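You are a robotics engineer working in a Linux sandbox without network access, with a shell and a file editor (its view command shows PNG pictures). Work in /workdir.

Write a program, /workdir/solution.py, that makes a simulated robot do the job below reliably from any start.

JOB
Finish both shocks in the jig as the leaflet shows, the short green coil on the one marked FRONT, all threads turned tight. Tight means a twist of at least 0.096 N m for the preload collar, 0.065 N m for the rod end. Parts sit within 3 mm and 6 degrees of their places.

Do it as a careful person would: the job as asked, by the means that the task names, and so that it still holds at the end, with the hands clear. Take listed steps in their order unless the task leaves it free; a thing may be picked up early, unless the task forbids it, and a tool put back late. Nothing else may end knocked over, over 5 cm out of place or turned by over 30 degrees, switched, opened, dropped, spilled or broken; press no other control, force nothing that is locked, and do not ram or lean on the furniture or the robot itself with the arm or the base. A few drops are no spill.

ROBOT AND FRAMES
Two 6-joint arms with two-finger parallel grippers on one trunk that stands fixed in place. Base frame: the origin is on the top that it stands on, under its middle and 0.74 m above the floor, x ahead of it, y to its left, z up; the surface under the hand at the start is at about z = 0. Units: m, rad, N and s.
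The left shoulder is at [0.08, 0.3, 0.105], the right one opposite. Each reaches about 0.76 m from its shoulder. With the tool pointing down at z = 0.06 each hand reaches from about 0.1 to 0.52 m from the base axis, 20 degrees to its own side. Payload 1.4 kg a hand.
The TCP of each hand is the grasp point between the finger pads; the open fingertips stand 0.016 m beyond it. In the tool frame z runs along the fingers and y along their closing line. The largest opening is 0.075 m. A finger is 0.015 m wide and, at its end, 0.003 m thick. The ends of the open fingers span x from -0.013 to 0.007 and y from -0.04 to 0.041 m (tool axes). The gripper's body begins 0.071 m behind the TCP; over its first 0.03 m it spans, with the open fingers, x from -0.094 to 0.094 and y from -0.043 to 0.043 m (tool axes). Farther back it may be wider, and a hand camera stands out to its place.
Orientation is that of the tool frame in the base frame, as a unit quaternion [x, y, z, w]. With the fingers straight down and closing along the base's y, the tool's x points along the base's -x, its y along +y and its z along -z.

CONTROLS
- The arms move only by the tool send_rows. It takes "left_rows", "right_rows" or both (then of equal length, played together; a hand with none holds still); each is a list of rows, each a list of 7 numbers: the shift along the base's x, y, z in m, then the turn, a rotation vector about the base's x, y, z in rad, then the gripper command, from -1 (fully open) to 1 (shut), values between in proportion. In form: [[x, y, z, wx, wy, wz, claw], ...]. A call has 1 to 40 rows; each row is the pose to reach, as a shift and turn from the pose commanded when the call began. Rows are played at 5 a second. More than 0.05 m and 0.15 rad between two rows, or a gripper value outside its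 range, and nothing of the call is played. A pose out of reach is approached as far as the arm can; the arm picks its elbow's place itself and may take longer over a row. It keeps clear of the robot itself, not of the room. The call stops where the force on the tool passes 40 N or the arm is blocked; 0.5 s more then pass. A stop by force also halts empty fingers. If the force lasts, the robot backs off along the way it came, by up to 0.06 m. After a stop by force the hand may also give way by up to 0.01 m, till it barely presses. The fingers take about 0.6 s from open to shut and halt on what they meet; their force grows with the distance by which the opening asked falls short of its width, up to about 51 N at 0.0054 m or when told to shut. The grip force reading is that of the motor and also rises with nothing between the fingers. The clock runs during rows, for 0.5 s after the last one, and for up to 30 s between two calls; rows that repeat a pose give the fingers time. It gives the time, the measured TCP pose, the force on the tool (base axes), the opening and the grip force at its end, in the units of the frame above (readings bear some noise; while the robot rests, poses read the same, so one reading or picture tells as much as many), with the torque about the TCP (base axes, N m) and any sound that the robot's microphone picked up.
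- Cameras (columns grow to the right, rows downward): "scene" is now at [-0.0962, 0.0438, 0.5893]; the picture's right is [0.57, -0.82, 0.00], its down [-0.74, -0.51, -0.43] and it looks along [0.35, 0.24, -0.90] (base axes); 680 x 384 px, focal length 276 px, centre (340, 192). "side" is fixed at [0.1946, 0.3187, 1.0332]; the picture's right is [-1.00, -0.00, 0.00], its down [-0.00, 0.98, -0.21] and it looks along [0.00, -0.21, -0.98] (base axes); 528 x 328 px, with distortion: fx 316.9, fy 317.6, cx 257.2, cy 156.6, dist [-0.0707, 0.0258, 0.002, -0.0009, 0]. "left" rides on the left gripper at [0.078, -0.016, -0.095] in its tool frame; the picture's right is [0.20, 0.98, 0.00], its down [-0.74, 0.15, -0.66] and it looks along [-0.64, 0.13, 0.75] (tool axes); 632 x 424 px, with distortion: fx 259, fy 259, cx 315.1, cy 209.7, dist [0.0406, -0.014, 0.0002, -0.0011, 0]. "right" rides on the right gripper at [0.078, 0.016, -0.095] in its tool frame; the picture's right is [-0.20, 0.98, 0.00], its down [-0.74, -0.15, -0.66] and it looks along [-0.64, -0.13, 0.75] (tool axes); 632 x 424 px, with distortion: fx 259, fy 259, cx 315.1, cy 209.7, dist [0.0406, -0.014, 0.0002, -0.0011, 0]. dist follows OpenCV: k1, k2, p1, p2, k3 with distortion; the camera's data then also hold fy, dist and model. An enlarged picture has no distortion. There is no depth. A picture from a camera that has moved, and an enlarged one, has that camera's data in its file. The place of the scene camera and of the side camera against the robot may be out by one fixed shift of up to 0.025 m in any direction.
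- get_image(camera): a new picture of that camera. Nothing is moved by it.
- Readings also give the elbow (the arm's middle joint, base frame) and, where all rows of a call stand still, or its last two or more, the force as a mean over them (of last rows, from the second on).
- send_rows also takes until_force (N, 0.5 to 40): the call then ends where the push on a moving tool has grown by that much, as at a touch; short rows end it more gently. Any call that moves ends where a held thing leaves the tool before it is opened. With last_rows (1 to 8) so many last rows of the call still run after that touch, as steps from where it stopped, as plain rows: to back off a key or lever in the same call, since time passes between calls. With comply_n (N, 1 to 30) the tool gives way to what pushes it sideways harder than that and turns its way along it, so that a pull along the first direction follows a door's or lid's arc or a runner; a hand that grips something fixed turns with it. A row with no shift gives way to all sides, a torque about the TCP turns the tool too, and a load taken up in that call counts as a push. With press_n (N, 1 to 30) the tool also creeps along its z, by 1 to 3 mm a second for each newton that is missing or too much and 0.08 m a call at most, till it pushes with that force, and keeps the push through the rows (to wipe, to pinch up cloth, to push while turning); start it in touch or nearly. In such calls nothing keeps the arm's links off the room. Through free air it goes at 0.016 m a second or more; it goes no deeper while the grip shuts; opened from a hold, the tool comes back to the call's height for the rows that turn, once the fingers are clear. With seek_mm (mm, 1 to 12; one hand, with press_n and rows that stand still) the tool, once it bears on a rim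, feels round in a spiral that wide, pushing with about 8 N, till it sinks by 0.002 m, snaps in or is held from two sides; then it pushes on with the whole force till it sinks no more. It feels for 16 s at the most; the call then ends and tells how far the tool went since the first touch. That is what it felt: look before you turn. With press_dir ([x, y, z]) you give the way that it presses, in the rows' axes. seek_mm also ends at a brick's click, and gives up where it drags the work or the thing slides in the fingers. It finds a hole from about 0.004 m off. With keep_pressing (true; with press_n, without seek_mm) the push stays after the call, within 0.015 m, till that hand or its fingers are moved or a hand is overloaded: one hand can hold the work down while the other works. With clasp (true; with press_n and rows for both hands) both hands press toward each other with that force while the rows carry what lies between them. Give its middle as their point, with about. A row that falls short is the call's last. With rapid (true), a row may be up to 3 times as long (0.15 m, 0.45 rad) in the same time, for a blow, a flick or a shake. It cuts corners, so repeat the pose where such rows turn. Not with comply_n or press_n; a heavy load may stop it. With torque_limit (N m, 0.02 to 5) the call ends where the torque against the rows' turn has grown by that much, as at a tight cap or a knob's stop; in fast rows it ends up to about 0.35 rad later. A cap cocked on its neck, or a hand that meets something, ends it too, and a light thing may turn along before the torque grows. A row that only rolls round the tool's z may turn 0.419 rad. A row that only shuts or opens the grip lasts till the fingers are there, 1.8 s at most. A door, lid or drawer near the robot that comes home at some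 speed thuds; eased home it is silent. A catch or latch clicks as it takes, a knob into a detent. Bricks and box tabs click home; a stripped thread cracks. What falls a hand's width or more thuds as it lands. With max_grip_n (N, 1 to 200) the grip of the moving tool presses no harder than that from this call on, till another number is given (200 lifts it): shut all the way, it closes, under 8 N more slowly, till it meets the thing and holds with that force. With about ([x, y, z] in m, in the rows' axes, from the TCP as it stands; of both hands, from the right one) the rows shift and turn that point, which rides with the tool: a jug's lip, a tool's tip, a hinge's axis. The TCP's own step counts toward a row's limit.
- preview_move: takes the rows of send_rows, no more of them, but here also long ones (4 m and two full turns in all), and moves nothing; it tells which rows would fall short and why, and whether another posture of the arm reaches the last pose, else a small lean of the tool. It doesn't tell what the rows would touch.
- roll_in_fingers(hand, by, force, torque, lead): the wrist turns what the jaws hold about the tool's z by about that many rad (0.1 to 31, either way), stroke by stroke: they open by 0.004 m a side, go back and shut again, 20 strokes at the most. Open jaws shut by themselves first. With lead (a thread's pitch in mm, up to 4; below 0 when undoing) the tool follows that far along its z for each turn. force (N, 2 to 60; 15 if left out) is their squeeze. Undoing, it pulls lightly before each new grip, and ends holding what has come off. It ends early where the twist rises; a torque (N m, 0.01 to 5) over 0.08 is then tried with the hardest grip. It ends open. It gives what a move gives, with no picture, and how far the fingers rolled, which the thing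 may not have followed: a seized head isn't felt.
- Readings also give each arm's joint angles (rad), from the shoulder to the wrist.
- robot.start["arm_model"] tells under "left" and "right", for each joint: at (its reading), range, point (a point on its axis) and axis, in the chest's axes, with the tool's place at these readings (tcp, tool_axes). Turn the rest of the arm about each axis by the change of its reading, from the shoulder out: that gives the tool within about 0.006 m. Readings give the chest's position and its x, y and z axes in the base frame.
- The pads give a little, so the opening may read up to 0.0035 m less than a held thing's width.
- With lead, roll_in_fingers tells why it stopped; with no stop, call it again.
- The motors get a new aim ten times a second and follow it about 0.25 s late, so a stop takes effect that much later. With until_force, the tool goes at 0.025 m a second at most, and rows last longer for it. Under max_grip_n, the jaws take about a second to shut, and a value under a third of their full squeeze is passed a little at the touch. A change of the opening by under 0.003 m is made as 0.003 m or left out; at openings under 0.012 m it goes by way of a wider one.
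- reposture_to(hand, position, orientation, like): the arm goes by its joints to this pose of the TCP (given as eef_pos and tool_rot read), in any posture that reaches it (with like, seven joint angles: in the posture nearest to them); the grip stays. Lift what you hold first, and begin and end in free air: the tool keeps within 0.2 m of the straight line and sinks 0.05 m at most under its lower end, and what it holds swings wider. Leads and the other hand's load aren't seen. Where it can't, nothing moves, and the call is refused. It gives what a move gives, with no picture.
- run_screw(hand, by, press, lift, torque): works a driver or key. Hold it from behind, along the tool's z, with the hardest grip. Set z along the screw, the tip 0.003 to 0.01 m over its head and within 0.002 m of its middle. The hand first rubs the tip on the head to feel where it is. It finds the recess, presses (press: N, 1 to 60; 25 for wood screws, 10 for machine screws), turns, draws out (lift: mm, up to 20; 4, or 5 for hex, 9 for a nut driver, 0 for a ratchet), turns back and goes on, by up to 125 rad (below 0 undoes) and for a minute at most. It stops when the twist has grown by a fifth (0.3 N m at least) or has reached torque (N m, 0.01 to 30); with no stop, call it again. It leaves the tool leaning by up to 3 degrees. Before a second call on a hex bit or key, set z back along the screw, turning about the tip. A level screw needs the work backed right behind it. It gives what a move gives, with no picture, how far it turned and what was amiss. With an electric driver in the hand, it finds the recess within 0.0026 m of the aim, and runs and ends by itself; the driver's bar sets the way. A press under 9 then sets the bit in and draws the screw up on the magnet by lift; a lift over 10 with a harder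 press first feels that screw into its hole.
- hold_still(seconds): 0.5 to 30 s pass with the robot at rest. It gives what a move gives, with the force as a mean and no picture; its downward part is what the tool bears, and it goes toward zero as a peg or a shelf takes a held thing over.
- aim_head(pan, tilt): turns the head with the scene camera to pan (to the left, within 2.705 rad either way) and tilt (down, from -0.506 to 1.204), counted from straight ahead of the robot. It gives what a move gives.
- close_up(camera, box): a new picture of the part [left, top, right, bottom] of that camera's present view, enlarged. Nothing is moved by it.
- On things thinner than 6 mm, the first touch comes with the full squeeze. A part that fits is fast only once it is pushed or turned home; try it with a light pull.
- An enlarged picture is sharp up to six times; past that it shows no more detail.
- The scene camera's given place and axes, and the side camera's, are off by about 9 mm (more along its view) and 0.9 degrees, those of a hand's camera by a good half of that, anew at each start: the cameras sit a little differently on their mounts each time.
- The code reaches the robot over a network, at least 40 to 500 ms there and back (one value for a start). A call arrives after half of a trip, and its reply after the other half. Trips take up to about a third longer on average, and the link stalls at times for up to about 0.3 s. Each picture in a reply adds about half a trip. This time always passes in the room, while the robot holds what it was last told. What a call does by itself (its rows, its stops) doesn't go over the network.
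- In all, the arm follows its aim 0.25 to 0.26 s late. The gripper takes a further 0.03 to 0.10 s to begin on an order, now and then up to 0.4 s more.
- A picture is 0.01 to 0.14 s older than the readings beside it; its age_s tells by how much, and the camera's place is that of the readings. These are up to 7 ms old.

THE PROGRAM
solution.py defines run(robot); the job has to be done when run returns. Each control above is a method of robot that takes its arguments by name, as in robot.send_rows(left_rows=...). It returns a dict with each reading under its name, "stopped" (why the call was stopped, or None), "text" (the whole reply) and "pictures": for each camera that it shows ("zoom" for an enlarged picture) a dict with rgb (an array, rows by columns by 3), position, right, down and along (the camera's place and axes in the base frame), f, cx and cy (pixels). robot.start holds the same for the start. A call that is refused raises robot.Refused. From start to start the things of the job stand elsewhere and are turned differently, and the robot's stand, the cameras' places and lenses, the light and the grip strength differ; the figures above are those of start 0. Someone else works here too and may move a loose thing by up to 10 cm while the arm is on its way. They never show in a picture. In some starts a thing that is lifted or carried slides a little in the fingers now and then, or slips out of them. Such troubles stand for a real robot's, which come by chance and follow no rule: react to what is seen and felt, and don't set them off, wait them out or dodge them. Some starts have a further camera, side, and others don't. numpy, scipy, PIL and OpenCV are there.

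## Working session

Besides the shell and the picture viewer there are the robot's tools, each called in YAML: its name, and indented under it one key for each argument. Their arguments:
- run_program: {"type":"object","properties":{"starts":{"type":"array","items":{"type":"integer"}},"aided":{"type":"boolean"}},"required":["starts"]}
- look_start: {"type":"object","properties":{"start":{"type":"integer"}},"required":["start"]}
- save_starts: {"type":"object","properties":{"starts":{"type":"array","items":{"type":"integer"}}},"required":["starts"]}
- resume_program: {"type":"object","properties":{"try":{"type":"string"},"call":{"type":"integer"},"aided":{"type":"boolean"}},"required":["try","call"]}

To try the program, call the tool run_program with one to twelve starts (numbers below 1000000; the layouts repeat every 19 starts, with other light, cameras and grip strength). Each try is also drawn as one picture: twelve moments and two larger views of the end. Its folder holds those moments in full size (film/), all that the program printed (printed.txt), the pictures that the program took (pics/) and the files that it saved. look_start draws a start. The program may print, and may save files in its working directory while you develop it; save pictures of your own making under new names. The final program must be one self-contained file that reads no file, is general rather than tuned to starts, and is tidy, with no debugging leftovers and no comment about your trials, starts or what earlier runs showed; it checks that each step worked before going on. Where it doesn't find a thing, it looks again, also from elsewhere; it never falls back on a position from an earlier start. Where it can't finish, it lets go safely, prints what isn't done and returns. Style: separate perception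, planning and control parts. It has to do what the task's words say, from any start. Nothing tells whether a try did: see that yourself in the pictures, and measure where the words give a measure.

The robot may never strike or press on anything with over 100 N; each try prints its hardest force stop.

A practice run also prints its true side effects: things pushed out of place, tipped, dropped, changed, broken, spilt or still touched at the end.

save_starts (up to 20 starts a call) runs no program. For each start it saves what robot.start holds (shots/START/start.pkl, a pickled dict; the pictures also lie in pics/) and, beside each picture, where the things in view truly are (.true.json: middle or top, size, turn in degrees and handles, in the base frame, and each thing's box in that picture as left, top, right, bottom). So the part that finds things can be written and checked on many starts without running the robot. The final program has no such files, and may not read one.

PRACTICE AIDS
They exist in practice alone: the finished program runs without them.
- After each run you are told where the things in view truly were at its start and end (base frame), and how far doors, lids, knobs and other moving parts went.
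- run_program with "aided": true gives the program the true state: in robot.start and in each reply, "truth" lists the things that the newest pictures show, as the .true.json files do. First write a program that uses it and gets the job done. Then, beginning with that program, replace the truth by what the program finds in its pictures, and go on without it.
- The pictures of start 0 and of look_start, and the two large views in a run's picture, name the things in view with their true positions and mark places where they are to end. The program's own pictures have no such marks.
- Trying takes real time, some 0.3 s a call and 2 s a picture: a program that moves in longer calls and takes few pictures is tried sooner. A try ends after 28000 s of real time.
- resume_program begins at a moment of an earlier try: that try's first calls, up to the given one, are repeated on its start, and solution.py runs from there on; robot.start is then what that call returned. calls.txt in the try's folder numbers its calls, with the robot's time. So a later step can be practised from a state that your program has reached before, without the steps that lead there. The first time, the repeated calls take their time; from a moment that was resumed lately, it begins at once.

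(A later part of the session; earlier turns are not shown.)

```bash
cd /workdir && cat devtail.py xtruth.py xjob.py x7.py mk.sh dv.py mont.py t10.py tab.py; for s in 10 5 11; do echo == $s; cat runs/017_start$s/log.txt | cut -c1-220; done
```

```text
# ---- development scaffolding ----
import pickle, time, os, traceback
np.set_printoptions(precision=2, suppress=True, linewidth=170)
SC = np.array([1000] * 3 + [180 / np.pi] * 3)
LOG = open('log.txt', 'w')
def log(*a): print(*a, file=LOG, flush=True)
class Spy:
    n = 0
    last = None
    truth = None
    def __init__(s, rb): _register(); s.rb = rb; s.start = rb.start; s.Refused = rb.Refused
    def __getattr__(s, name):
        if name.startswith('__'): raise AttributeError(name)
        def f(**k):
            r = getattr(s.rb, name)(**k); Spy.n += 1
            if 'time_s' in r: Spy.last = r
            if 'zoom' in r.get('pictures', {}): cv2.imwrite(f'views/{Spy.n:03d}.png', r['pictures']['zoom']['rgb'][..., ::-1], [cv2.IMWRITE_PNG_COMPRESSION, 1])
            if r.get('truth'): Spy.truth = r['truth']
            odd = [l for l in r['text'].split('\n') if not l.startswith(('time_s', 'left_', 'right_', 'chest', 'head', 'taken')) and 'joints allow' not in l and 'of its own' not in l]
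            if odd or r['stopped']: log('  !!', Spy.n, name, r['stopped'], odd)
            return r
        return f
    def __reduce__(s): return (int, ())
def true_things(name, near):
    T = [t for t in Spy.truth or [] if t['name'] == name]
    if T:
        t = min(T, key=lambda t: norm(np.array(t['centre']) - near)); return t['centre'], t['yaw'], t['tilt'], {k: v for k, v in t.items() if k not in ('name', 'centre', 'yaw', 'tilt', 'box', 'size')}
_look = Arm.look
os.makedirs('views', exist_ok=True)
def look_logged(self, points=None):
    v = _look(self, points); v.n = Spy.n
    pickle.dump(dict(side=self.side, pose=v.pose, tool=self.pose, gap=self.gap, grey=self.camera.grey, f=v.focal, cx=v.centre[0] + .5, cy=v.centre[1] + .5, motors=self.motors), open(f'views/{Spy.n:03d}.pkl', 'wb'))
    return v
Arm.look = look_logged

import sys, types
def _register():
    m = types.ModuleType(__name__); m.__dict__.update(globals()); sys.modules[__name__] = m
Kind.__reduce__ = Shock.__reduce__ = lambda s: [n for n, v in globals().items() if v is s and n.isupper()][0]
KINDS = {k.name: k for k in (COLLAR, CUP, ROD_END, GREEN_COIL, ORANGE_COIL)}
def true_jig(T):
    l = min((t for t in T if t['name'] == 'leaflet'), key=lambda t: t['centre'][1])['centre']
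    return make_pose([0.305 if l[0] > 0.5 else 0.255, l[1] + 0.51, 0])
def fill_scene(sc, T):
    A = ORIGIN if sc.jig is None else sc.jig @ inverse(true_jig(T)); sc.parts = []; sc.furniture = []
    for t in T:
        P = A @ make_pose(t['centre'], (0, 0, t['yaw'] * DEG)); h = np.array(t['size']) / 2
        if t['name'] == 'leaflet': sc.furniture.append(Obstacle(P @ make_pose((0, 0.0, -0.015), (-0.47, 0, 0)), (0.21, 0.036, 0.149)))
        elif t['name'] in KINDS:
            k = KINDS[t['name']]
            if t['tilt'] > 60: P = P @ make_pose(turn=(t['tilt'] * DEG, 0, 0))
            sc.parts.append(Part(k, P @ make_pose((0, 0, -k.height / 2))))
        elif t['name'] == 'peg board': sc.furniture.append(upright(P, h[:2], -0.01, -0.002))
        else: sc.furniture.append(Obstacle(P, h))
def fmt(x):
    if isinstance(x, np.ndarray) and x.shape == (4, 4): return '<%s z%s>' % ((x[:3, 3] * 1000).round(1), x[:3, 2].round(3))
    if isinstance(x, Fit): return 'Fit(%.2f,%d,%s)' % (x.support, x.count, fmt(x.pose))
    if isinstance(x, Pick): H = inverse(x.tool) @ x.pose; return 'Pick(%s %s %.2f th%d w%d %s)' % (x.arm.side, fmt(x.part), x.score, np.arctan2(-H[0, 2], -H[2, 2]) / DEG, x.width * 1000, x.direct)
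    if isinstance(x, Part): return x.kind.name + fmt(x.pose)
    if isinstance(x, Strokes): return 'Strokes(%s p%d %s)' % (x.arm.side, x.pitch / DEG, x.headings[[0, -1]] / DEG)
    if isinstance(x, float): return '%.4f' % x
    if isinstance(x, (list, tuple)): return '[' + ', '.join(map(fmt, x[:9])) + ']'
    return getattr(x, 'name', getattr(x, 'side', str(x)[:40]))
DEPTH = [0]
def traced(owner, name, before=False, args=True, after=None):
    f = getattr(owner, name) if owner else globals()[name]
    def g(*a, **k):
        A = ' '.join(map(fmt, a[1:])) if args else ''
        if before: log(' ' * DEPTH[0] + '%d > %s %s' % (Spy.n, name, A), 't=%.0f' % (Spy.last or {}).get('time_s', 0))
        DEPTH[0] += 1
        try: r = f(*a, **k)
        except Setback as e: log(' ' * DEPTH[0] + '%d SETBACK in %s: %s' % (Spy.n, name, e)); raise
        finally: DEPTH[0] -= 1
        if not before: log(' ' * DEPTH[0] + '%d %s %s -> %s' % (Spy.n, name, A, after(*a) if after else fmt(r)))
        return r
    if owner: setattr(owner, name, g)
    else: globals()[name] = g
def armstate(a, *_): return 'lag %s j%s F%s M%s gap %.1f' % ((difference(a.reading, a.command)[:3] * 1000).round(1), ((a.kinematics.joints(a.command) - a.motors) * 1000).round().astype(int), a.force.round(1), a.moment, a.gap * 1000) + (' part ' + fmt(a.pose @ a.held.pose) if a.held else '')
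for n in ('take', 'set_down', 'mount', 'tighten'): traced(Job, n, True)
traced(Workplace, 'take_bearing'); traced(None, 'fit_part', args=False)
traced(Workplace, 'check_hold', after=lambda s, a: fmt(a.held) + str(true_things(a.held.kind.name, a.pose[:3, 3]) or '')[:40])
traced(Arm, 'follow', args=False, after=armstate); traced(Arm, 'settle', args=False, after=lambda a, g, *_: str((difference(a.pose, g) * SC).round(1)))
def save(job, name): log('SAVE', name, Spy.n); pickle.dump((job, Spy.n), open(name + '.pkl', 'wb'))
def restore(robot, path):
    s, Spy.n = pickle.load(open('/workdir/runs/' + path + '.pkl', 'rb')); s.robot = robot
    for a in s.arms: a.robot = a.camera.robot = robot
    return s
def aided_survey(s):
    T = s.robot.start['truth']; J0 = true_jig(T); cal = s.calibration; fill_scene(s.scene, T); s.scene.furniture.append(upright(J0, (0.02, 0.06), 0, 0.14))
    for a in s.arms: s.park(a)
    for a in s.arms:
        sg = 1 if a.side == 'left' else -1; V = []
        az = np.arctan2(*(J0[:3, 3] - a.kinematics.base)[1::-1])
        for k, (hd, pitch, back, z, gap) in enumerate(((az, 0.6, 0.05, 0.21, 75), (az + sg * 0.9, 0.35, 0.05, 0.18, 45), (az, 0.5, 0.12, 0.15, 60))):
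            for ex in np.arange(0, 0.8, 0.05):
                P = make_pose(J0[:3, 3] + (-back * np.cos(hd), -back * np.sin(hd), z), rotation(ex * np.array([np.sin(az), -np.cos(az), 0])) @ hand_axes(hd, pitch))
                if a.margin(a.kinematics.joints(P)) > 0.08: break
            a.opening = gap * MM; s.go(a, P); v = a.look(transform(a.pose, [(x, y, z) for x, z in ((7, 25), (0, -35)) for y in (-50, 50)] * np.array(MM)))
            v.pose = a.model.nominal_mount; v.hidden = PALM; v.gap = a.gap; V.append(v)
            cal.add_fingers(a.model, fit_shape(V, lambda v: finger_shape(v.gap), ORIGIN, belief(0.005, 0.007), reaches=(40, 25, 12, 6, 3, 3)))
            J = J0 if cal.jig is None else cal.jig
            v = a.look(transform(J, cube(0.08 * Z, np.array([0.05, 0.1, 0.09]))))
            ys, xs = np.mgrid[0:v.size[1]:4, 0:v.size[0]:4]; m = cast(placed(JIG, J), v.eye, v.rays(np.c_[xs.ravel(), ys.ravel()]))[1].reshape(xs.shape); sc = 0
            for k, w in ((BLUE, 3), (BRASS, 1)):
                t = (m == k).astype('f'); t -= cv2.GaussianBlur(t, (0, 0), 5)
                sc = sc + w * cv2.matchTemplate(np.pad(likeness(k, v.rgb[::4, ::4]).astype('f'), 30), t, cv2.TM_CCORR)
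            c = J[:3, 3] + 0.05 * Z; P = moved(J, turn=swing(c - v.eye, v.rays(v.project(c) + (np.array(cv2.minMaxLoc(sc)[3]) - 30) * 4)), about=v.eye)
            f = fit_shape([v], JIG, P, belief(0.02, 0.1), reaches=(25, 20, 14, 8, 4, 3, 3)); log('cal', fmt(f))
            if f.support > 0.6: cal.add_jig(a.model, a.motors, v.pose, f); fill_scene(s.scene, T)
        a.opening = MAX_GAP
def run(robot):
    robot = Spy(robot); s = Job(robot); aided_survey(s); save(s, 'cal')
    for step in range(4):
        for shock in SHOCKS:
            kind = list(shock.seats)[step]; s.fit(kind, shock); save(s, 'fit%d%s' % (step, shock.name))
            if step == 0: s.tighten(kind, shock, s.planner.strokes(kind, shock)); save(s, 'tight%d%s' % (step, shock.name))
#!/bin/bash
cd /workdir; cat src/*.py devtail.py "$@" > solution.py; python3 -c "import ast;ast.parse(open('solution.py').read())"
import pickle,glob,sys,time
for f in sorted(glob.glob('/workdir/src/*.py')): exec(compile(open(f).read(),f,'exec'))
from mont import mont
np.set_printoptions(precision=2,suppress=True,linewidth=170)
SC=np.array([1000]*3+[180/np.pi]*3)
def campose(p): return make_pose(p['position'],Rotation.from_matrix(np.c_[p['right'],p['down'],p['along']]).as_matrix())
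def draw(view,shape,others=(),k=1,img=None,col=(0,255,0),sp=3):
    if img is None: img=cv2.resize(np.clip(view.rgb[...,::-1]*140,0,255).astype(np.uint8),None,fx=k,fy=k,interpolation=cv2.INTER_CUBIC)
    if not len(shape): return img
    P,N,M=visible_edges(view,shape,[*others,*view.hidden],sp*norm(shape[0][1][:3,3]-view.eye)/view.focal)
    for u in (view.project(P)+0.5)*k-0.5: img[int(round(u[1])),int(round(u[0]))]=col
    return img
from scipy.spatial import cKDTree
def refine_geo(fn,G,free,groups,poses,spread,reach=3,expected=None,others=lambda k:(),damp=1.0):
    "groups: list of lists of views sharing one pose. fn(G,view)->shape"
    n=len(free);H=np.eye(n)*damp;b=np.zeros(n);res=[];back=[]
    for k,(vs,P) in enumerate(zip(groups,poses)):
        A=np.zeros((6+n,6+n));r=np.zeros(6+n)
        for v in vs:
            sp=4*norm(P[:3,3]-v.eye)/v.focal
            pts,nr,mat=visible_edges(v,placed(fn(G,v),P),[*others(k),*v.hidden],sp)
            if len(pts)<5:continue
            u=v.project(pts);off,ql=find_edges(v,u,nr,mat,reach)
            Jg=np.zeros((len(u),n))
            for i,name in enumerate(free):
                G2=dict(G);G2[name]+=0.03;PP=[];TT=[]
                for so,po in placed(fn(G2,v),P):
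                    a,t=so.contours((v.eye-po[:3,3])@po[:3,:3],sp);PP.append(transform(po,a));TT.append(t@po[:3,:3].T)
                PP=np.vstack(PP);d,j=cKDTree(PP).query(pts)
                Jg[:,i]=((v.project(PP[j])-u)*nr).sum(1)/0.03*(d<0.1*MM)
            Jf=np.c_[edge_jacobian(v,pts,nr,P[:3,3]),Jg];w=ql/(1+(off/max(0.8,reach/3))**2)**2
            A+=Jf.T*w@Jf;r+=Jf.T@(w*off);res.append(np.c_[off,ql,mat])
        pr=np.diag(1/np.square(spread));A[:6,:6]+=pr
        if expected is not None:r[:6]+=pr@difference(expected[k],P)
        S=np.linalg.solve(A[:6,:6],np.c_[A[:6,6:],r[:6]]);back.append(S)
        H+=A[6:,6:]-A[6:,:6]@S[:,:-1];b+=r[6:]-A[6:,:6]@S[:,-1]
    d=np.linalg.solve(H,b);G=dict(G)
    for i,name in enumerate(free):G[name]=round(float(G[name]+d[i]),3)
    poses=[moved(P,*(S[:,-1]-S[:,:-1]@d).reshape(2,3)) for P,S in zip(poses,back)]
    res=np.vstack(res)
    print({int(m):(len(x),round(float(np.mean(x[:,1]>0.25)),2),round(float(np.median(x[x[:,1]>0.25,0])),2),round(float(np.median(abs(x[x[:,1]>0.25,0]))),2)) for m in np.unique(res[:,2]) for x in [res[res[:,2]==m]]})
    return G,poses
def loadview(run,n):
    d=pickle.load(open(f'{run}/views/{n:03d}.pkl','rb'));d['rgb']=cv2.imread(f'{run}/views/{n:03d}.png')[...,::-1]
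    v=View(d,d['pose'],d['grey']);v.d=d;v.n=n
    if 'tool' in d:v.tool=d['tool'];v.hidden=placed(finger_shape(d['gap'])+PALM,d['tool'])
    return v
import sys,cv2,numpy as np
def mont(files,out,cols=2,scale=1.0,label=True):
    ims=[cv2.imread(f) if isinstance(f,str) else f for f in files]
    ims=[cv2.resize(i,None,fx=scale,fy=scale,interpolation=cv2.INTER_CUBIC if scale>1 else cv2.INTER_AREA) for i in ims]
    h=max(i.shape[0] for i in ims);w=max(i.shape[1] for i in ims)
    rows=(len(ims)+cols-1)//cols
    M=np.zeros((rows*h,cols*w,3),np.uint8)
    for k,i in enumerate(ims):
        i=i.copy()
        if label and isinstance(files[k],str): cv2.putText(i,'/'.join(files[k].split('/')[-3:]).replace('/pics',''),(3,14),0,0.45,(0,255,255),1)
        M[k//cols*h:k//cols*h+i.shape[0],k%cols*w:k%cols*w+i.shape[1]]=i
    cv2.imwrite(out,M)
if __name__=='__main__':
    mont(sys.argv[4:],sys.argv[1],int(sys.argv[2]),float(sys.argv[3]))
exec(open('dv.py').read())
import json,types
exec(open('xtruth.py').read())
def mk(n):
    rb=types.SimpleNamespace(start=pickle.load(open(f'shots/{n}/start.pkl','rb')));T={}
    for f in glob.glob(f'shots/{n}/pics/*.true.json'):
        d=json.load(open(f));d=d if isinstance(d,list) else d.get('things',d)
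        for t in d:T[t['name'],tuple(t['centre'])]=t
    T=list(T.values());arms=[Arm(rb,h) for h in ('left','right')];sc=Scene(Calibration([a.model for a in arms]));sc.calibration.jig=true_jig(T);fill_scene(sc,T)
    return sc,Planner(sc,arms),T
if __name__=='__main__':
  for n in map(int,sys.argv[1:]):
    sc,pl,T=mk(n);out=[];t0=time.time()
    for step in range(4):
        for shock in SHOCKS:
            kind=list(shock.seats)[step];c=[p for p in sc.parts if p.kind is kind]
            P=[p for p in (pl.pick(p,shock) for p in c) if p]
            if not P: out.append('%s NONE%d'%(kind.name[-3:],len(c))+''.join(str((p.centre*1000).round()) for p in c))
            else:
                p=max(P,key=lambda p:p.score);sc.parts.remove(p.part);H=inverse(p.tool)@p.pose;o='%s %s%.1f/%d'%(kind.name[-3:]+('' if p.direct else '%d'%(p.width*1000)),p.arm.side[0],p.score,np.arctan2(-H[0,2],-H[2,2])/DEG)
                if not p.direct:
                    p.arm.held=Part(kind,H);R=pl.relay(p.arm,p.tool,shock)@H;p.arm.held=None;p=pl.pick(Part(kind,R),shock);H=inverse(p.tool)@p.pose
                    o+='>%s%.1f/%d%s'%(p.arm.side[0],p.score,np.arctan2(-H[0,2],-H[2,2])/DEG,'' if p.direct else 'NO')
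                out.append(o)
            sc.mounted[shock].append(kind)
            if step in (0,3):
                sw=lambda:getattr(pl.strokes(kind,shock),'sweep',0)/DEG
                if sw()<55:
                    b=pl.blocker(shock,lambda:sw()>55);out[-1]+='[%d %s]'%(sw(),b and b.part.kind.name[:5])
                    if b:
                        sc.parts.remove(b.part);b.arm.held=Part(b.part.kind,inverse(b.tool)@b.pose);sc.parts.append(Part(b.part.kind,pl.relay(b.arm,b.tool,FRONT)@b.arm.held.pose));b.arm.held=None
                out[-1]+='(%d)'%sw()
    print(n,' | '.join(out),'%.0fs'%(time.time()-t0),flush=True)
import json,glob,pickle,sys,numpy as np
for s in map(int,sys.argv[1:]):
    d=pickle.load(open(f'shots/{s}/start.pkl','rb'))
    T={}
    for f in glob.glob(f'shots/{s}/pics/*.true.json'):
        for t in json.load(open(f))['things']:
            T[(t['name'],tuple(t['centre']))]=t
    p=d['pictures']['scene']
    print('== start',s,'scene',p['position'],p['f'],p['rgb'].shape,d.get('head pan, tilt'),'side',d['pictures'].get('side',{}).get('position'),'hand f',d['pictures']['left']['f'],d['pictures']['left']['rgb'].shape, d['left_eef_pos'],d['right_eef_pos'])
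    for k in sorted(T):
        t=T[k]
        if 'gear' in k[0] and 'board' not in k[0]: continue
        print('   ',k[0],t['centre'],'yaw',t['yaw'],'tilt',t['tilt'],t['foot_top_z'])
== 10
cal Fit(0.89,131,<[305.1   7.8  -0.6] z[-0.01 -0.    1.  ]>)
cal Fit(0.91,147,<[300.1   8.2  -0.4] z[0.01 0.   1.  ]>)
cal Fit(0.90,148,<[304.1   9.9  -0.2] z[ 0. -0.  1.]>)
< truncated lines 231-445 >
...] j[-3 -9 -7  2  1 -1] F[-0.8 -0.3 -1.7] M[-0.02 -0.06  0.04] gap 28.1 part <[ 291.5 -351.1   33.2] z[0.01 0.   1.  ]>
  121 fit_part  -> Fit(0.96,164,<[ 292.  -351.6   34.1] z[0.01 0.   1.  ]>)
 121 check_hold right -> preload collar<[ 4.5  0.  18.2] z[-0.34 -0.   -0.94]>([0.3, -0.352, 0.039], -33.0, 0, {'foot_
121 > mount right REAR t=338
 123 take_bearing right -> Fit(0.84,216,<[297.1 -88.3  -0.8] z[0. 0. 1.]>)
  124 fit_part  -> Fit(0.90,172,<[ 300.5 -129.8  158.4] z[-0.01 -0.01  1.  ]>)
 124 check_hold right -> preload collar<[ 4.4  0.  17.9] z[-0.34 -0.   -0.94]>([0.307, -0.132, 0.162], -82.0, 1, {'foo
 125 follow  -> lag [-0.5 -0.5  4. ] j[ 3 11  3 -2  6  4] F[-0.6  0.   1.2] M[0.   0.06 0.06] gap 27.9 part <[ 298.7 -129.5  152.6] z[-0.01 -0.01  1.  ]>
 126 settle  -> [-0.5 -0.3 -0.3 -0.1  0.1 -0.1]
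 127 take_bearing right -> Fit(0.93,194,<[298.4 -87.8   0.3] z[-0. -0.  1.]>)
  128 fit_part  -> Fit(0.95,169,<[ 298.2 -130.3   96.7] z[-0.    0.01  1.  ]>)
 128 check_hold right -> preload collar<[ 4.4  0.  17.9] z[-0.33  0.   -0.94]>([0.305, -0.132, 0.101], -83.0, 0, {'foo
 130 settle  -> [-0.3  0.6 -0.3  0.1  0.2  0.1]
 131 follow  -> lag [0.1 0.2 4.8] j[  1   4  15 -15   4   3] F[0.6 0.3 1.7] M[ 0.02  0.03 -0.02] gap 27.9 part <[ 299.1 -130.1   90.8] z[-0. -0.  1.]>
 132 follow  -> lag [ 0.1 -0.   1.2] j[ 0  1  4 -4  1  6] F[-0.5 -0.1  0.7] M[0.02 0.   0.04] gap 27.9 part <[ 298.  -130.    86.9] z[-0. -0.  1.]>
 133 follow  -> lag [-0.7 -0.5  3.8] j[ 0 15  0 -5  1  6] F[-0.2  0.   0.5] M[-0.01  0.02  0.03] gap 27.9 part <[ 297.5 -129.8   67.9] z[-0.01 -0.    1.  ]>
 135 follow  -> lag [-0.9 -1.1 -1.1] j[  1  13 -18  13   0   3] F[-1.8 -0.7 -1. ] M[ 0.01  0.   -0.01] gap 39.9
SAVE fit0REAR 135
135 > tighten preload collar REAR Strokes(right p-12 [ 40. -50.]) t=370
 137 take_bearing right -> Fit(0.70,66,<[298.1 -86.9  -0.1] z[ 0. -0.  1.]>)
 138 settle  -> [ 0.3 -0.3  0.7 -0.1 -0.1  0.1]
 139 follow  -> lag [1.3 0.4 4. ] j[-2  9  8 -6 -4  1] F[0.3 1.  0.7] M[-0.06 -0.03 -0.03] gap 39.9
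 140 follow  -> lag [-0.3  0.6  1.1] j[  0   4  -1   0   2 -10] F[0.5 0.2 0.5] M[0.03 0.04 0.  ] gap 39.9
 141 take_bearing right -> Fit(0.74,106,<[295.5 -89.4   0.1] z[0. 0. 1.]>)
 142 settle  -> [-0.5 -0.1  0.1  0.1 -0.1  0.1]
 144 follow  -> lag [ 0.4 -0.  -0.1] j[ 0 -8  8 -6  1 12] F[0.2 0.7 0.1] M[ 0.   -0.06  0.07] gap 28.5
 146 follow  -> lag [-0.2  0.4  0.6] j[ 3  0  3 -3  6 -8] F[1.5 0.3 0.5] M[ 0.01  0.02 -0.05] gap 39.5
 148 follow  -> lag [0.5 0.1 0.2] j[-1 -9 11 -9 -1 11] F[1.2 0.7 1.1] M[ 0.07 -0.04  0.08] gap 28.5
 150 follow  -> lag [1.  1.1 1. ] j[ 1 -2  8 -3  2 -7] F[1.5 0.3 0.3] M[0.   0.02 0.  ] gap 39.5
 152 follow  -> lag [ 1.1 -0.4 -0. ] j[-3 -7 11 -7 -9  9] F[3.1 0.3 2.6] M[0.02 0.05 0.06] gap 28.5
 154 follow  -> lag [0.8 0.8 1.1] j[ 3 -1  7 -4  7 -2] F[ 0.6  0.6 -0.3] M[-0.03  0.02 -0.05] gap 39.5
 156 follow  -> lag [ 0.8 -0.   0.3] j[-3 -7 11 -8 -6 10] F[2.2 1.2 2.5] M[ 0.   -0.02  0.04] gap 28.5
 158 follow  -> lag [ 0.4 -0.1  0.6] j[ 5 -1  4 -3  6 -5] F[ 0.9 -1.8  0.4] M[ 0.04  0.02 -0.05] gap 39.5
 160 follow  -> lag [ 0.7 -0.2 -0. ] j[  0 -10  12  -9  -1  14] F[2.4 0.5 1.3] M[-0.03 -0.04  0.03] gap 28.5
 162 follow  -> lag [-0.1 -0.5  1.1] j[ 4  3  0 -2  4 -7] F[0.9 0.5 0.2] M[ 0.03  0.04 -0.04] gap 39.5
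 163 take_bearing right -> Fit(0.78,106,<[297.3 -88.3   0.4] z[-0.01 -0.    1.  ]>)
 164 settle  -> [ 0.6  0.   0.3 -0.2 -0.2 -0.1]
 166 follow  -> lag [ 0.9 -0.5 -0.3] j[-2 -6  8 -4 -7 11] F[3.2 0.6 0.3] M[0.01 0.01 0.01] gap 28.5
 168 follow  -> lag [0.2 0.5 0.7] j[ 6 -2  5 -4 12 -3] F[-0.7  0.2  0.5] M[ 0.    0.01 -0.06] gap 39.5
 170 follow  -> lag [ 0.7 -0.  -0.1] j[-2 -8 11 -6 -3 16] F[2.7 0.6 1.7] M[-0.05 -0.01  0.04] gap 28.5
 172 follow  -> lag [0.3 0.8 0. ] j[ 2 -1  2  1  7  1] F[-1.6 -1.8 -0.6] M[ 0.04  0.02 -0.06] gap 39.5
 174 follow  -> lag [ 0.8 -0.5 -0.6] j[-1 -7  7 -3 -5 15] F[2.  0.6 0.7] M[ 0.05 -0.02  0.04] gap 28.5
 176 follow  -> lag [-0.2  0.1  0.6] j[ 5  2  0 -1  9 -2] F[1.  0.1 0. ] M[ 0.02  0.04 -0.04] gap 39.5
 178 follow  -> lag [ 0.6 -0.   0.4] j[-2 -7 11 -8 -3 15] F[3.3 1.3 1.2] M[-0.05 -0.02  0.03] gap 28.5
 180 follow  -> lag [0.7 0.8 0.2] j[3 1 1 3 8 2] F[1.8 1.7 0. ] M[-0.02 -0.05 -0.03] gap 39.5
 182 follow  -> lag [ 0.7 -1.  -0.5] j[ 1 -4  5 -2 -5 10] F[0.  0.8 0.3] M[-0.07  0.    0.07] gap 28.5
 184 follow  -> lag [-0.1  0.1  0.4] j[ 5  1  0  0  9 -4] F[ 0.7 -0.5  0.2] M[-0.02  0.04 -0.07] gap 39.5
 185 take_bearing right -> Fit(0.89,120,<[297.3 -88.3   0.3] z[-0.01 -0.    1.  ]>)
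 186 settle  -> [ 0.3 -0.1 -0.5 -0.   0.1  0.2]
 188 follow  -> lag [ 0.9 -0.5 -0.8] j[ 0 -7  6 -2 -4  8] F[4.6 0.7 0.7] M[-0.07  0.01  0.05] gap 28.5
 190 follow  -> lag [0.5 0.3 1.3] j[ 3  3  2 -1  4 -3] F[1.1 1.1 0.6] M[ 0.04  0.04 -0.01] gap 39.5
 192 follow  -> lag [ 0.6 -0.3  0. ] j[-1  0  2  0 -5  2] F[4.1 1.3 1.4] M[-0.09  0.04  0.05] gap 28.5
 194 follow  -> lag [0.1 0.5 0.8] j[ 5  2  1  0  9 -7] F[0.2 0.5 1.2] M[ 0.   -0.01 -0.04] gap 39.5
 196 follow  -> lag [ 0.4 -0.5  0. ] j[ 0 -1  3 -1 -2 10] F[3.2 1.7 1.9] M[-0.11  0.07  0.05] gap 28.5
 198 follow  -> lag [-0.2  0.2  0.8] j[ 3  3 -1  0  7 -3] F[-1.7 -1.2  0.8] M[ 0.    0.   -0.07] gap 39.5
 200 follow  -> lag [0.  0.5 0.4] j[-3 -2  4 -4 -2  3] F[ 1.9  0.6 -0.2] M[ 0.02 -0.02  0.07] gap 28.5
 202 follow  -> lag [-0.3  1.3  0.8] j[ 0  1  3 -1  5 -8] F[2.2 1.1 0.6] M[ 0.01  0.02 -0.04] gap 39.5
 204 follow  -> lag [ 0.5 -0.2  0.3] j[-1  0  3 -1 -5  4] F[2.5 1.9 1.7] M[-0.11  0.02  0.1 ] gap 28.5
 206 follow  -> lag [-0.   0.5  1. ] j[ 3  4 -1  1  6 -6] F[3.2 1.6 0. ] M[0.   0.04 0.  ] gap 40.5
 207 take_bearing right -> Fit(0.91,126,<[297.7 -88.4  -0. ] z[-0.01 -0.    1.  ]>)
 208 settle  -> [-0.8 -0.2 -0.2 -0.  -0.  -0.1]
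 210 follow  -> lag [ 0.5 -0.2 -0.8] j[-2 -5  4  1 -4 20] F[3.4 1.2 1.1] M[-0.1   0.08  0.23] gap 28.5
 212 follow  -> lag [-0.5  0.5  1.3] j[ 1  9 -6  4  5 -6] F[-3.3 -0.5 -0.7] M[ 0.05 -0.03 -0.04] gap 40.5
 213 follow  -> lag [-0.3  0.9 -2.4] j[ 2 -5 -3  4 10  9] F[2.7 2.1 2.1] M[0.01 0.08 0.05] gap 40.5
SAVE tight0REAR 213
213 > take Pick(right short green coil<[ 294.7 -209.     8. ] z[0. 0. 1.]> 4.22 th29 w26 True) t=571
 215 settle  -> [-0.3 -0.7 -0.4 -0.2  0.1  0.3]
 216 fit_part  -> Fit(0.93,268,<[ 295.4 -209.8    6.9] z[-0.    0.03  1.  ]>)
 217 settle  -> [ 1.   0.4 -0.   0.2 -0.1  0. ]
 218 fit_part  -> Fit(0.92,264,<[ 295.1 -209.6    7.7] z[-0.    0.02  1.  ]>)
 221 settle  -> [-1.1  0.2 -0.8 -0.1  0.4  0.1]
 223 follow  -> lag [-1.1 -0.8 -4.1] j[ 3 -8 -9  5  1  2] F[ 1.5 -0.1 -1.6] M[-0.01 -0.06  0.02] gap 25.0 part <[ 294.5 -210.6   41.5] z[-0.    0.02  1.  ]>
  224 fit_part  -> Fit(0.83,240,<[ 293.5 -210.2   42.4] z[0.01 0.02 1.  ]>)
 224 check_hold right -> short green coil<[19.8  0.1 35. ] z[-0.5  -0.01 -0.87]>([0.3, -0.211, 0.076], -77.0, 1, {'foot_
224 > mount right FRONT t=597
 226 take_bearing right -> Fit(0.78,85,<[298.5 -88.3   0.6] z[-0. -0.  1.]>)
  227 fit_part  -> Fit(0.86,249,<[295.  -48.1 143. ] z[0. 0. 1.]>)
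 227 check_hold right -> short green coil<[20.   0.1 34.7] z[-0.5  -0.01 -0.87]>([0.302, -0.05, 0.177], -139.0, 1, {'foo
 228 follow  -> lag [-1.1 -1.   4.3] j[ -1   6  10 -12  -1   4] F[-1.4  0.6  2.2] M[-0.08  0.05  0.07] gap 25.0 part <[298.2 -48.  136.9] z[-0.  0.  1.]>
 229 settle  -> [ 0.   0.   0.2 -0.2 -0.1 -0. ]
 230 take_bearing right -> Fit(0.91,180,<[297.  -89.2   0.5] z[0. 0. 1.]>)
  231 fit_part  -> Fit(0.86,241,<[297.1 -46.   82.8] z[-0.  0.  1.]>)
 231 check_hold right -> short green coil<[20.1  0.2 34.5] z[-0.5  -0.01 -0.87]>([0.304, -0.048, 0.117], -139.0, 1, {'fo
 232 settle  -> [-0.3 -0.4 -0.6 -0.2  0.2  0.2]
 233 follow  -> lag [-0.5 -0.   2.3] j[ 0  3  6 -8  4  4] F[0.8 0.  0.9] M[-0.04  0.01  0.02] gap 25.0 part <[297.  -46.2  74.3] z[-0. -0.  1.]>
 234 follow  -> lag [0.1 0.1 5.3] j[ 2 13  4 -5  5  2] F[-0.1 -0.2  0.8] M[0.   0.04 0.07] gap 25.0 part <[297.  -45.4  43.7] z[-0.   -0.01  1.  ]>
 236 follow  -> lag [-0.5 -1.1  0.4] j[  1  10 -10   7   1   1] F[-2.2 -2.2 -2.8] M[ 0.03 -0.08  0.02] gap 37.0
SAVE fit1FRONT 236
236 > take Pick(right long orange coil<[202.1 187.6   0. ] z[0. 0. 1.]> 4.27 th29 w26 True) t=622
 239 settle  -> [-2.9 10.  17.7  4.7  0.3  0.4]
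 240 fit_part  -> Fit(0.90,316,<[202.7 188.9   2.4] z[-0.15  0.14  0.98]>)
 242 settle  -> [-4.5 15.9 27.6  8.8  0.6  0.6]
 243 fit_part  -> Fit(0.91,320,<[202.4 186.8   6.2] z[-0.35  0.34  0.88]>)
  243 SETBACK in settle: out of reach
 243 SETBACK in take: out of reach
== 11
cal Fit(0.91,143,<[309.1  17.1  -1.2] z[-0.   -0.02  1.  ]>)
cal Fit(0.92,155,<[314.6   7.    2.2] z[-0.03  0.    1.  ]>)
cal Fit(0.88,150,<[305.1   6.9   0.4] z[ 0. -0.  1.]>)
cal Fit(0.86,124,<[303.9   9.6   5.6] z[-0.02 -0.    1.  ]>)
cal Fit(0.85,127,<[313.6   9.1  -2.3] z[-0.02  0.01  1.  ]>)
cal Fit(0.93,149,<[307.6   7.9   0.3] z[ 0. -0.  1.]>)
SAVE cal 21
21 > take Pick(left preload collar<[396.1 107.7   0.5] z[0. 0. 1.]> 4.24 th29 w30 True) t=29
 24 settle  -> [ 0.5 -1.2  1.1 -0.1 -0.2  0. ]
 25 fit_part  -> Fit(0.91,183,<[393.1 107.4  -2.9] z[-0.   -0.01  1.  ]>)
 26 settle  -> [-0.3  1.   1.7 -0.   0.1 -0.1]
 27 fit_part  -> Fit(0.85,166,<[392.3 106.9  -2.8] z[-0.   -0.01  1.  ]>)
 28 settle  -> [-0.4  0.4 -0.5  0.  -0.1  0.2]
 30 follow  -> lag [-1.4  1.6 -9.6] j[ -2 -19 -11  11   0   1] F[ 0.4 -0.9 -1.4] M[ 0.   -0.02  0.02] gap 28.1 part <[390.5 108.6  25.1] z[ 0.02 -0.01  1.  ]>
  31 fit_part  -> Fit(0.88,125,<[391.4 108.1  25.1] z[ 0.01 -0.01  1.  ]>)
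 31 check_hold left -> preload collar<[ 5.9  0.1 18.9] z[-0.49 -0.   -0.87]>([0.391, 0.111, 0.032], -67.0, 1, {'foot
31 > mount left FRONT t=50
 33 take_bearing left -> Fit(0.89,205,<[305.5   9.2  -0.8] z[ 0.   -0.01  1.  ]>)
  34 fit_part  -> Fit(0.91,130,<[306.8  52.7 140.1] z[0.   0.01 1.  ]>)
 34 check_hold left -> preload collar<[ 6.3  0.1 18.4] z[-0.5  -0.   -0.87]>([0.305, 0.054, 0.145], -70.0, 1, {'foot
 35 follow  -> lag [-0.4  0.7  4.7] j[ -4   5  13 -13  -9  -9] F[ 0.1 -0.3  2.2] M[0.07 0.   0.02] gap 28.1 part <[307.1  50.3 137.4] z[-0.  0.  1.]>
 36 settle  -> [-0.8 -0.1 -1.2  0.3  0.2 -0.1]
 37 take_bearing left -> Fit(0.89,149,<[306.1   8.    0.4] z[ 0. -0.  1.]>)
  38 fit_part  -> Fit(0.92,121,<[306.6  50.8  81.8] z[ 0.01 -0.01  1.  ]>)
 38 check_hold left -> preload collar<[ 6.4  0.1 18.2] z[-0.5  -0.   -0.86]>([0.304, 0.052, 0.086], -70.0, 1, {'foot
 41 settle  -> [-0.7 -0.3 -0.8  0.1  0.2 -0.3]
 42 follow  -> lag [-0.9  0.   2.2] j[ 3  6  2 -5  2  0] F[ 1.5 -0.6  1. ] M[ 0.04  0.1  -0.02] gap 28.1 part <[307.3  51.1  73.6] z[-0. -0.  1.]>
 43 follow  -> lag [-0.6  0.5  4.6] j[ 3 18 -5  0  6  1] F[-0.8 -0.7  1.2] M[0.01 0.02 0.03] gap 28.1 part <[306.9  50.8  52.4] z[-0.01  0.01  1.  ]>
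 45 follow  -> lag [ 1.3 -0.2 -2.1] j[ -3   1 -10  15  -3  -4] F[-1.1  1.8 -2. ] M[-0.04 -0.05 -0.08] gap 40.0
SAVE fit0FRONT 45
45 > tighten preload collar FRONT Strokes(left p-10 [ 70. -40.]) t=77
 47 take_bearing left -> Fit(0.70,94,<[306.8   9.1   0.2] z[ 0. -0.  1.]>)
 49 settle  -> [ 0.2 -1.1 -0.3 -0.1 -0.2 -0.2]
 50 follow  -> lag [ 1.8 -0.8  5.6] j[  1   8  13 -10   5   2] F[-0.8  0.8  0.6] M[ 0.    0.01 -0.03] gap 40.0
 51 follow  -> lag [ 0.9  0.1 -1.4] j[ -2 -12  10  -7  -1  -9] F[ 2.6 -1.9  0.2] M[ 0.    0.03 -0.02] gap 40.0
 52 take_bearing left -> Fit(0.73,68,<[303.8   7.5   0.5] z[-0.   -0.01  1.  ]>)
 54 settle  -> [ 0.4  0.  -0.9  0.2  0.2  0.1]
 56 follow  -> lag [ 0.7 -0.1 -0.4] j[-7 -1  0  2 -9  9] F[-2.1  3.   0.2] M[ 0.08 -0.07  0.02] gap 28.1
 58 follow  -> lag [ 0.1 -0.1  0.5] j[ -4  -7   9 -10  -8  -6] F[ 4.5 -1.1  0.1] M[-0.02  0.05 -0.06] gap 40.0
 60 follow  -> lag [0.5 0.2 0.8] j[-5 -4  8 -8 -5  9] F[-4.   5.  -1.2] M[-0.09  0.    0.08] gap 28.1
 62 follow  -> lag [ 1.5 -0.4 -0.1] j[-5 -9  9 -3 -8 -7] F[ 2.5 -2.2  0.2] M[-0.01  0.01  0.01] gap 40.3
 64 follow  -> lag [0.1 0.6 0.6] j[ -7  -2   4  -6 -11   5] F[-4.1  3.   0.2] M[0.   0.   0.11] gap 28.6
 66 follow  -> lag [ 0.7 -1.2  0.8] j[-2 -1  3  2 -8 -3] F[ 3.5 -1.5  0.4] M[ 0.04  0.04 -0.03] gap 39.5
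 68 follow  -> lag [0.4 0.6 1.1] j[ -9  -2   6  -8 -13   4] F[-3.1  3.7 -1. ] M[-0.13 -0.05  0.07] gap 27.8
 70 follow  -> lag [ 1.8 -0.5  1.3] j[ -4  -8  15 -11  -5  -3] F[ 2.6 -0.8  0. ] M[ 0.    0.04 -0.02] gap 39.8
 72 follow  -> lag [0.1 0.2 2.3] j[-4  4  3 -5 -6  7] F[0.1 1.3 0.9] M[-0.1   0.1   0.09] gap 28.3
 74 follow  -> lag [ 1.1 -0.   0.7] j[-4 -7 10 -8 -5 -8] F[ 2.5 -1.2  0.5] M[ 0.    0.05 -0.05] gap 40.3
 75 take_bearing left -> Fit(0.88,84,<[307.7   6.7  -1.5] z[-0.01 -0.01  1.  ]>)
 77 settle  -> [-0.2 -0.   0.2 -0.2  0.1  0. ]
 79 follow  -> lag [0.2 1.2 1.7] j[-7  1  4 -8 -8  1] F[-0.3 -0.4 -0.4] M[ 0.01 -0.08  0.05] gap 28.6
 81 follow  -> lag [ 2.3  0.3 -0.9] j[ -6 -15  16 -10  -3  -8] F[ 2.3 -0.7  0.1] M[-0.05  0.01 -0.06] gap 39.5
 83 follow  -> lag [ 1.4 -0.1 -0.1] j[-4  5 -5  9 -1  8] F[ 2.9 -2.   2.1] M[ 0.07 -0.01  0.08] gap 27.8
 85 follow  -> lag [ 0.9 -1.1 -1.6] j[ -2 -14  10  -4  -6  -3] F[ 1.5 -0.5  0.4] M[-0.04  0.06 -0.05] gap 39.8
 87 follow  -> lag [ 0.5  1.4 -0.5] j[-7 -2  0 -3 -5  3] F[-3.7  3.8 -0.2] M[ 0.01 -0.13  0.06] gap 28.3
 89 follow  -> lag [ 0.9  0.3 -0.9] j[-4 -6  3  0 -3 -5] F[ 2.5 -0.8  1.2] M[-0.01  0.03 -0.03] gap 40.3
 91 follow  -> lag [0.6 0.7 0. ] j[-7  2 -3  2 -8  3] F[ 1.4 -0.2  0.3] M[-0.1   0.12  0.09] gap 28.3
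 93 follow  -> lag [ 1.3  0.8 -1. ] j[-7 -9  6 -4 -7 -8] F[ 5.2 -2.4 -0.5] M[-0.05  0.02 -0.06] gap 40.3
 95 follow  -> lag [ 1.7  0.4 -0.3] j[-7  4 -6  9 -3  6] F[-4.1  4.7 -0.7] M[ 0.03 -0.02  0.01] gap 27.8
 97 follow  -> lag [ 2.3  0.2 -1. ] j[ -7 -15  14  -8  -6  -8] F[ 2.1 -0.6  0.1] M[0.02 0.   0.02] gap 39.8
 98 take_bearing left -> Fit(0.89,81,<[307.9   6.9  -0.7] z[-0.01 -0.01  1.  ]>)
 100 settle  -> [ 0.6 -0.6  0.1  0.   0.   0.2]
 102 follow  -> lag [0.5 0.7 0.9] j[-6  1  1 -2 -5  7] F[-2.6  3.8  0. ] M[-0.13  0.06  0.03] gap 28.6
 104 follow  -> lag [ 0.7 -0.7 -0.5] j[-1 -9  9 -5 -3 -3] F[ 2.9 -0.7 -0.4] M[ 0.02  0.03 -0.02] gap 39.5
 106 follow  -> lag [0.2 0.9 0.4] j[-5  0  1 -3 -4  4] F[-4.8  5.9 -1.5] M[-0.08 -0.04  0.03] gap 28.3
 108 follow  -> lag [0.4 0.8 0.1] j[-3  0  0 -1 -1 -5] F[ 2.9 -1.4 -0.1] M[ 0.01  0.02 -0.03] gap 40.3
 110 follow  -> lag [0.6 0.4 1.1] j[-7  6 -4  3 -7 10] F[-3.9  5.7  0.2] M[-0.15 -0.11  0.12] gap 27.8
 112 follow  -> lag [1.1 0.2 0.4] j[-4 -3  5 -3 -3 -5] F[ 3.5 -3.  -0.1] M[-0.03  0.05 -0.02] gap 39.8
 114 follow  -> lag [1.4 0.3 2.5] j[-12   8   0   1  -8  39] F[-1.3  4.   0.8] M[-0.03  0.02  0.38] gap 28.6
 116 follow  -> lag [ 0.7 -0.1 -1.9] j[  0 -15  14 -10   1  -4] F[ 3.8 -3.1  0.1] M[ 0.04 -0.01 -0.04] gap 40.6
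 117 follow  -> lag [ 0. -1. -5.] j[ -5 -11  -4   6 -14  -6] F[ 0.7  0.6 -2.5] M[-0.05  0.02  0.01] gap 40.6
SAVE tight0FRONT 117
117 > take Pick(left preload collar<[ 100.5 -139.2    0.5] z[0. 0. 1.]> 4.14 th40 w30 True) t=264
 120 settle  -> [ 0.2  0.4 -1.   0.2  0.  -0.2]
 121 fit_part  -> Fit(0.07,12,<[ 103.9 -141.4   -1.4] z[-0.05  0.    1.  ]>)
 121 SETBACK in take: the preload collar is not where it was
```

```bash
cd /workdir && tail -12 runs/017_start10/log.txt | cut -c1-200; ls runs/017_start10/views | tail -3; sed -n 236,245p runs/017_start5/calls.txt | cut -c1-250; python3 mont.py v/m.png 2 1 runs/017_start5/views/240.png runs/017_start5/views/243.png runs/017_start11/views/121.png $(ls runs/017_start10/views/*.png | tail -1); ls runs/017_start5 runs/017_start5/film
```

```text
 206 follow  -> lag [-0.4  1.7  1.7] j[  1  -7  13 -10  12  12] F[3.4 2.1 1.5] M[-0.03  0.01  0.14] gap 28.5
 208 follow  -> lag [ 0.1 -0.8  1.8] j[  5  16 -16  11   6  -6] F[-2.2 -5.1 -0.3] M[0.05 0.01 0.01] gap 39.5
 210 follow  -> lag [-0.1  0.9  0.5] j[  0 -12  17 -14   5  24] F[2.6 0.7 1. ] M[ 0.05 -0.1   0.17] gap 28.3
 212 follow  -> lag [ 1.  -1.2  2.4] j[ 7  9 -4  1  6 -2] F[-0.5 -0.6  0.4] M[ 0.03  0.04 -0.04] gap 40.3
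 214 follow  -> lag [0.1 0.9 0.6] j[  4 -10  14  -8  11  30] F[2.9 1.2 1.3] M[-0.04 -0.01  0.22] gap 28.3
 216 follow  -> lag [ 0.9 -0.5  1.8] j[ 5  5 -1  0  5 -5] F[-2.4 -2.5 -0.6] M[ 0.08 -0.01 -0.04] gap 40.3
 217 follow  -> lag [ 0.5 -0.5 -5.5] j[ 5 -8 -9  5  6  0] F[ 0.2 -1.9 -1.7] M[0.02 0.04 0.03] gap 40.3
SAVE tight0REAR 217
217 > take Pick(left short green coil<[ 269.  -140.8   12.4] z[-0.37  0.9   0.23]> 4.06 th-59 w26 True) t=477
 221 settle  -> [ 0.9  0.9 -0.4  0.2  0.   0.1]
 222 fit_part  -> Fit(0.33,95,<[ 264.4 -142.6    6.1] z[-0.16  0.93  0.33]>)
 222 SETBACK in take: the short green coil is not where it was
195.png
222.pkl
222.png
236 621.9 s send_rows
237 626.3 s send_rows
238 629.5 s send_rows
239 632.6 s send_rows
240 633.0 s close_up
241 636.9 s send_rows
242 640.4 s send_rows
243 640.8 s close_up
runs/017_start5:
cal.pkl
calls.txt
film
film.png
fit0FRONT.pkl
fit0REAR.pkl
fit1FRONT.pkl
log.txt
pics
printed.txt
solution.py
tight0FRONT.pkl
tight0REAR.pkl
views

runs/017_start5/film:
00_0s.png
01_29s.png
02_57s.png
03_84s.png
04_111s.png
05_144s.png
06_207s.png
07_265s.png
08_336s.png
09_419s.png
10_524s.png
11_641s.png
```

View /workdir/v/m.png

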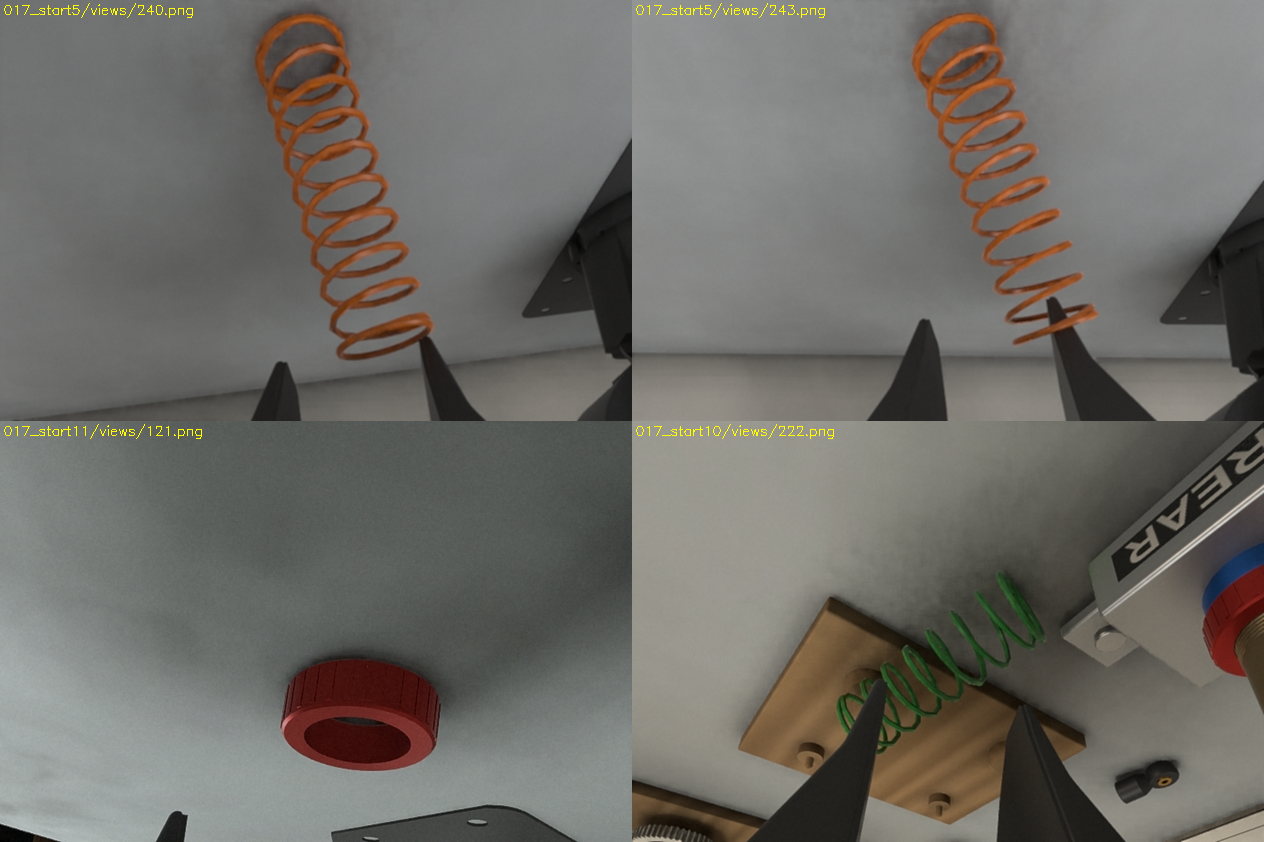

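```bash
cd /workdir && grep -rh "of its own\|joints allow" runs/*/printed.txt runs/*/log.txt | cut -c1-300 | sort | uniq -c | sort -rn | head -8; cat runs/017_start11/printed.txt | tail -5 | cut -c1-300; python3 - <<'E'
import cv2
a=cv2.imread('runs/017_start5/film.png');print(a.shape)
cv2.imwrite('v/m.png',a[int(a.shape[0]*0.55):])
E
```

```text
      3 3.49 times; it has an f, cx and cy of its own
      1 right joints allow a turn about the tool's z of: [2.269, -1.92]
      1 chest axes: [[1.0, 0.0, 0.0], [0.0, 1.0, 0.0], [0.0, 0.0, 1.0]] dict_keys(['stopped', 'text', 'time_s', 'left_eef_pos', 'left_tool_rot', 'left_ft_force', 'left_moment', 'left_finger_gap', 'left_finger_force', 'left_joint angles', 'left_elbow', 'right_eef_pos', 'right_tool_rot', 'right_ft_force', 'ri
      1 4.80 times; it has an f, cx and cy of its own
      1 2.74 times; it has an f, cx and cy of its own
    try: r = f(*a, **k)
             ~^^^^^^^^^
  File "solution.py", line 1343, in take
    raise Setback(f"the {kind.name} is not where it was")
<run_path>.Setback: the preload collar is not where it was
(1000, 1280, 3)
```

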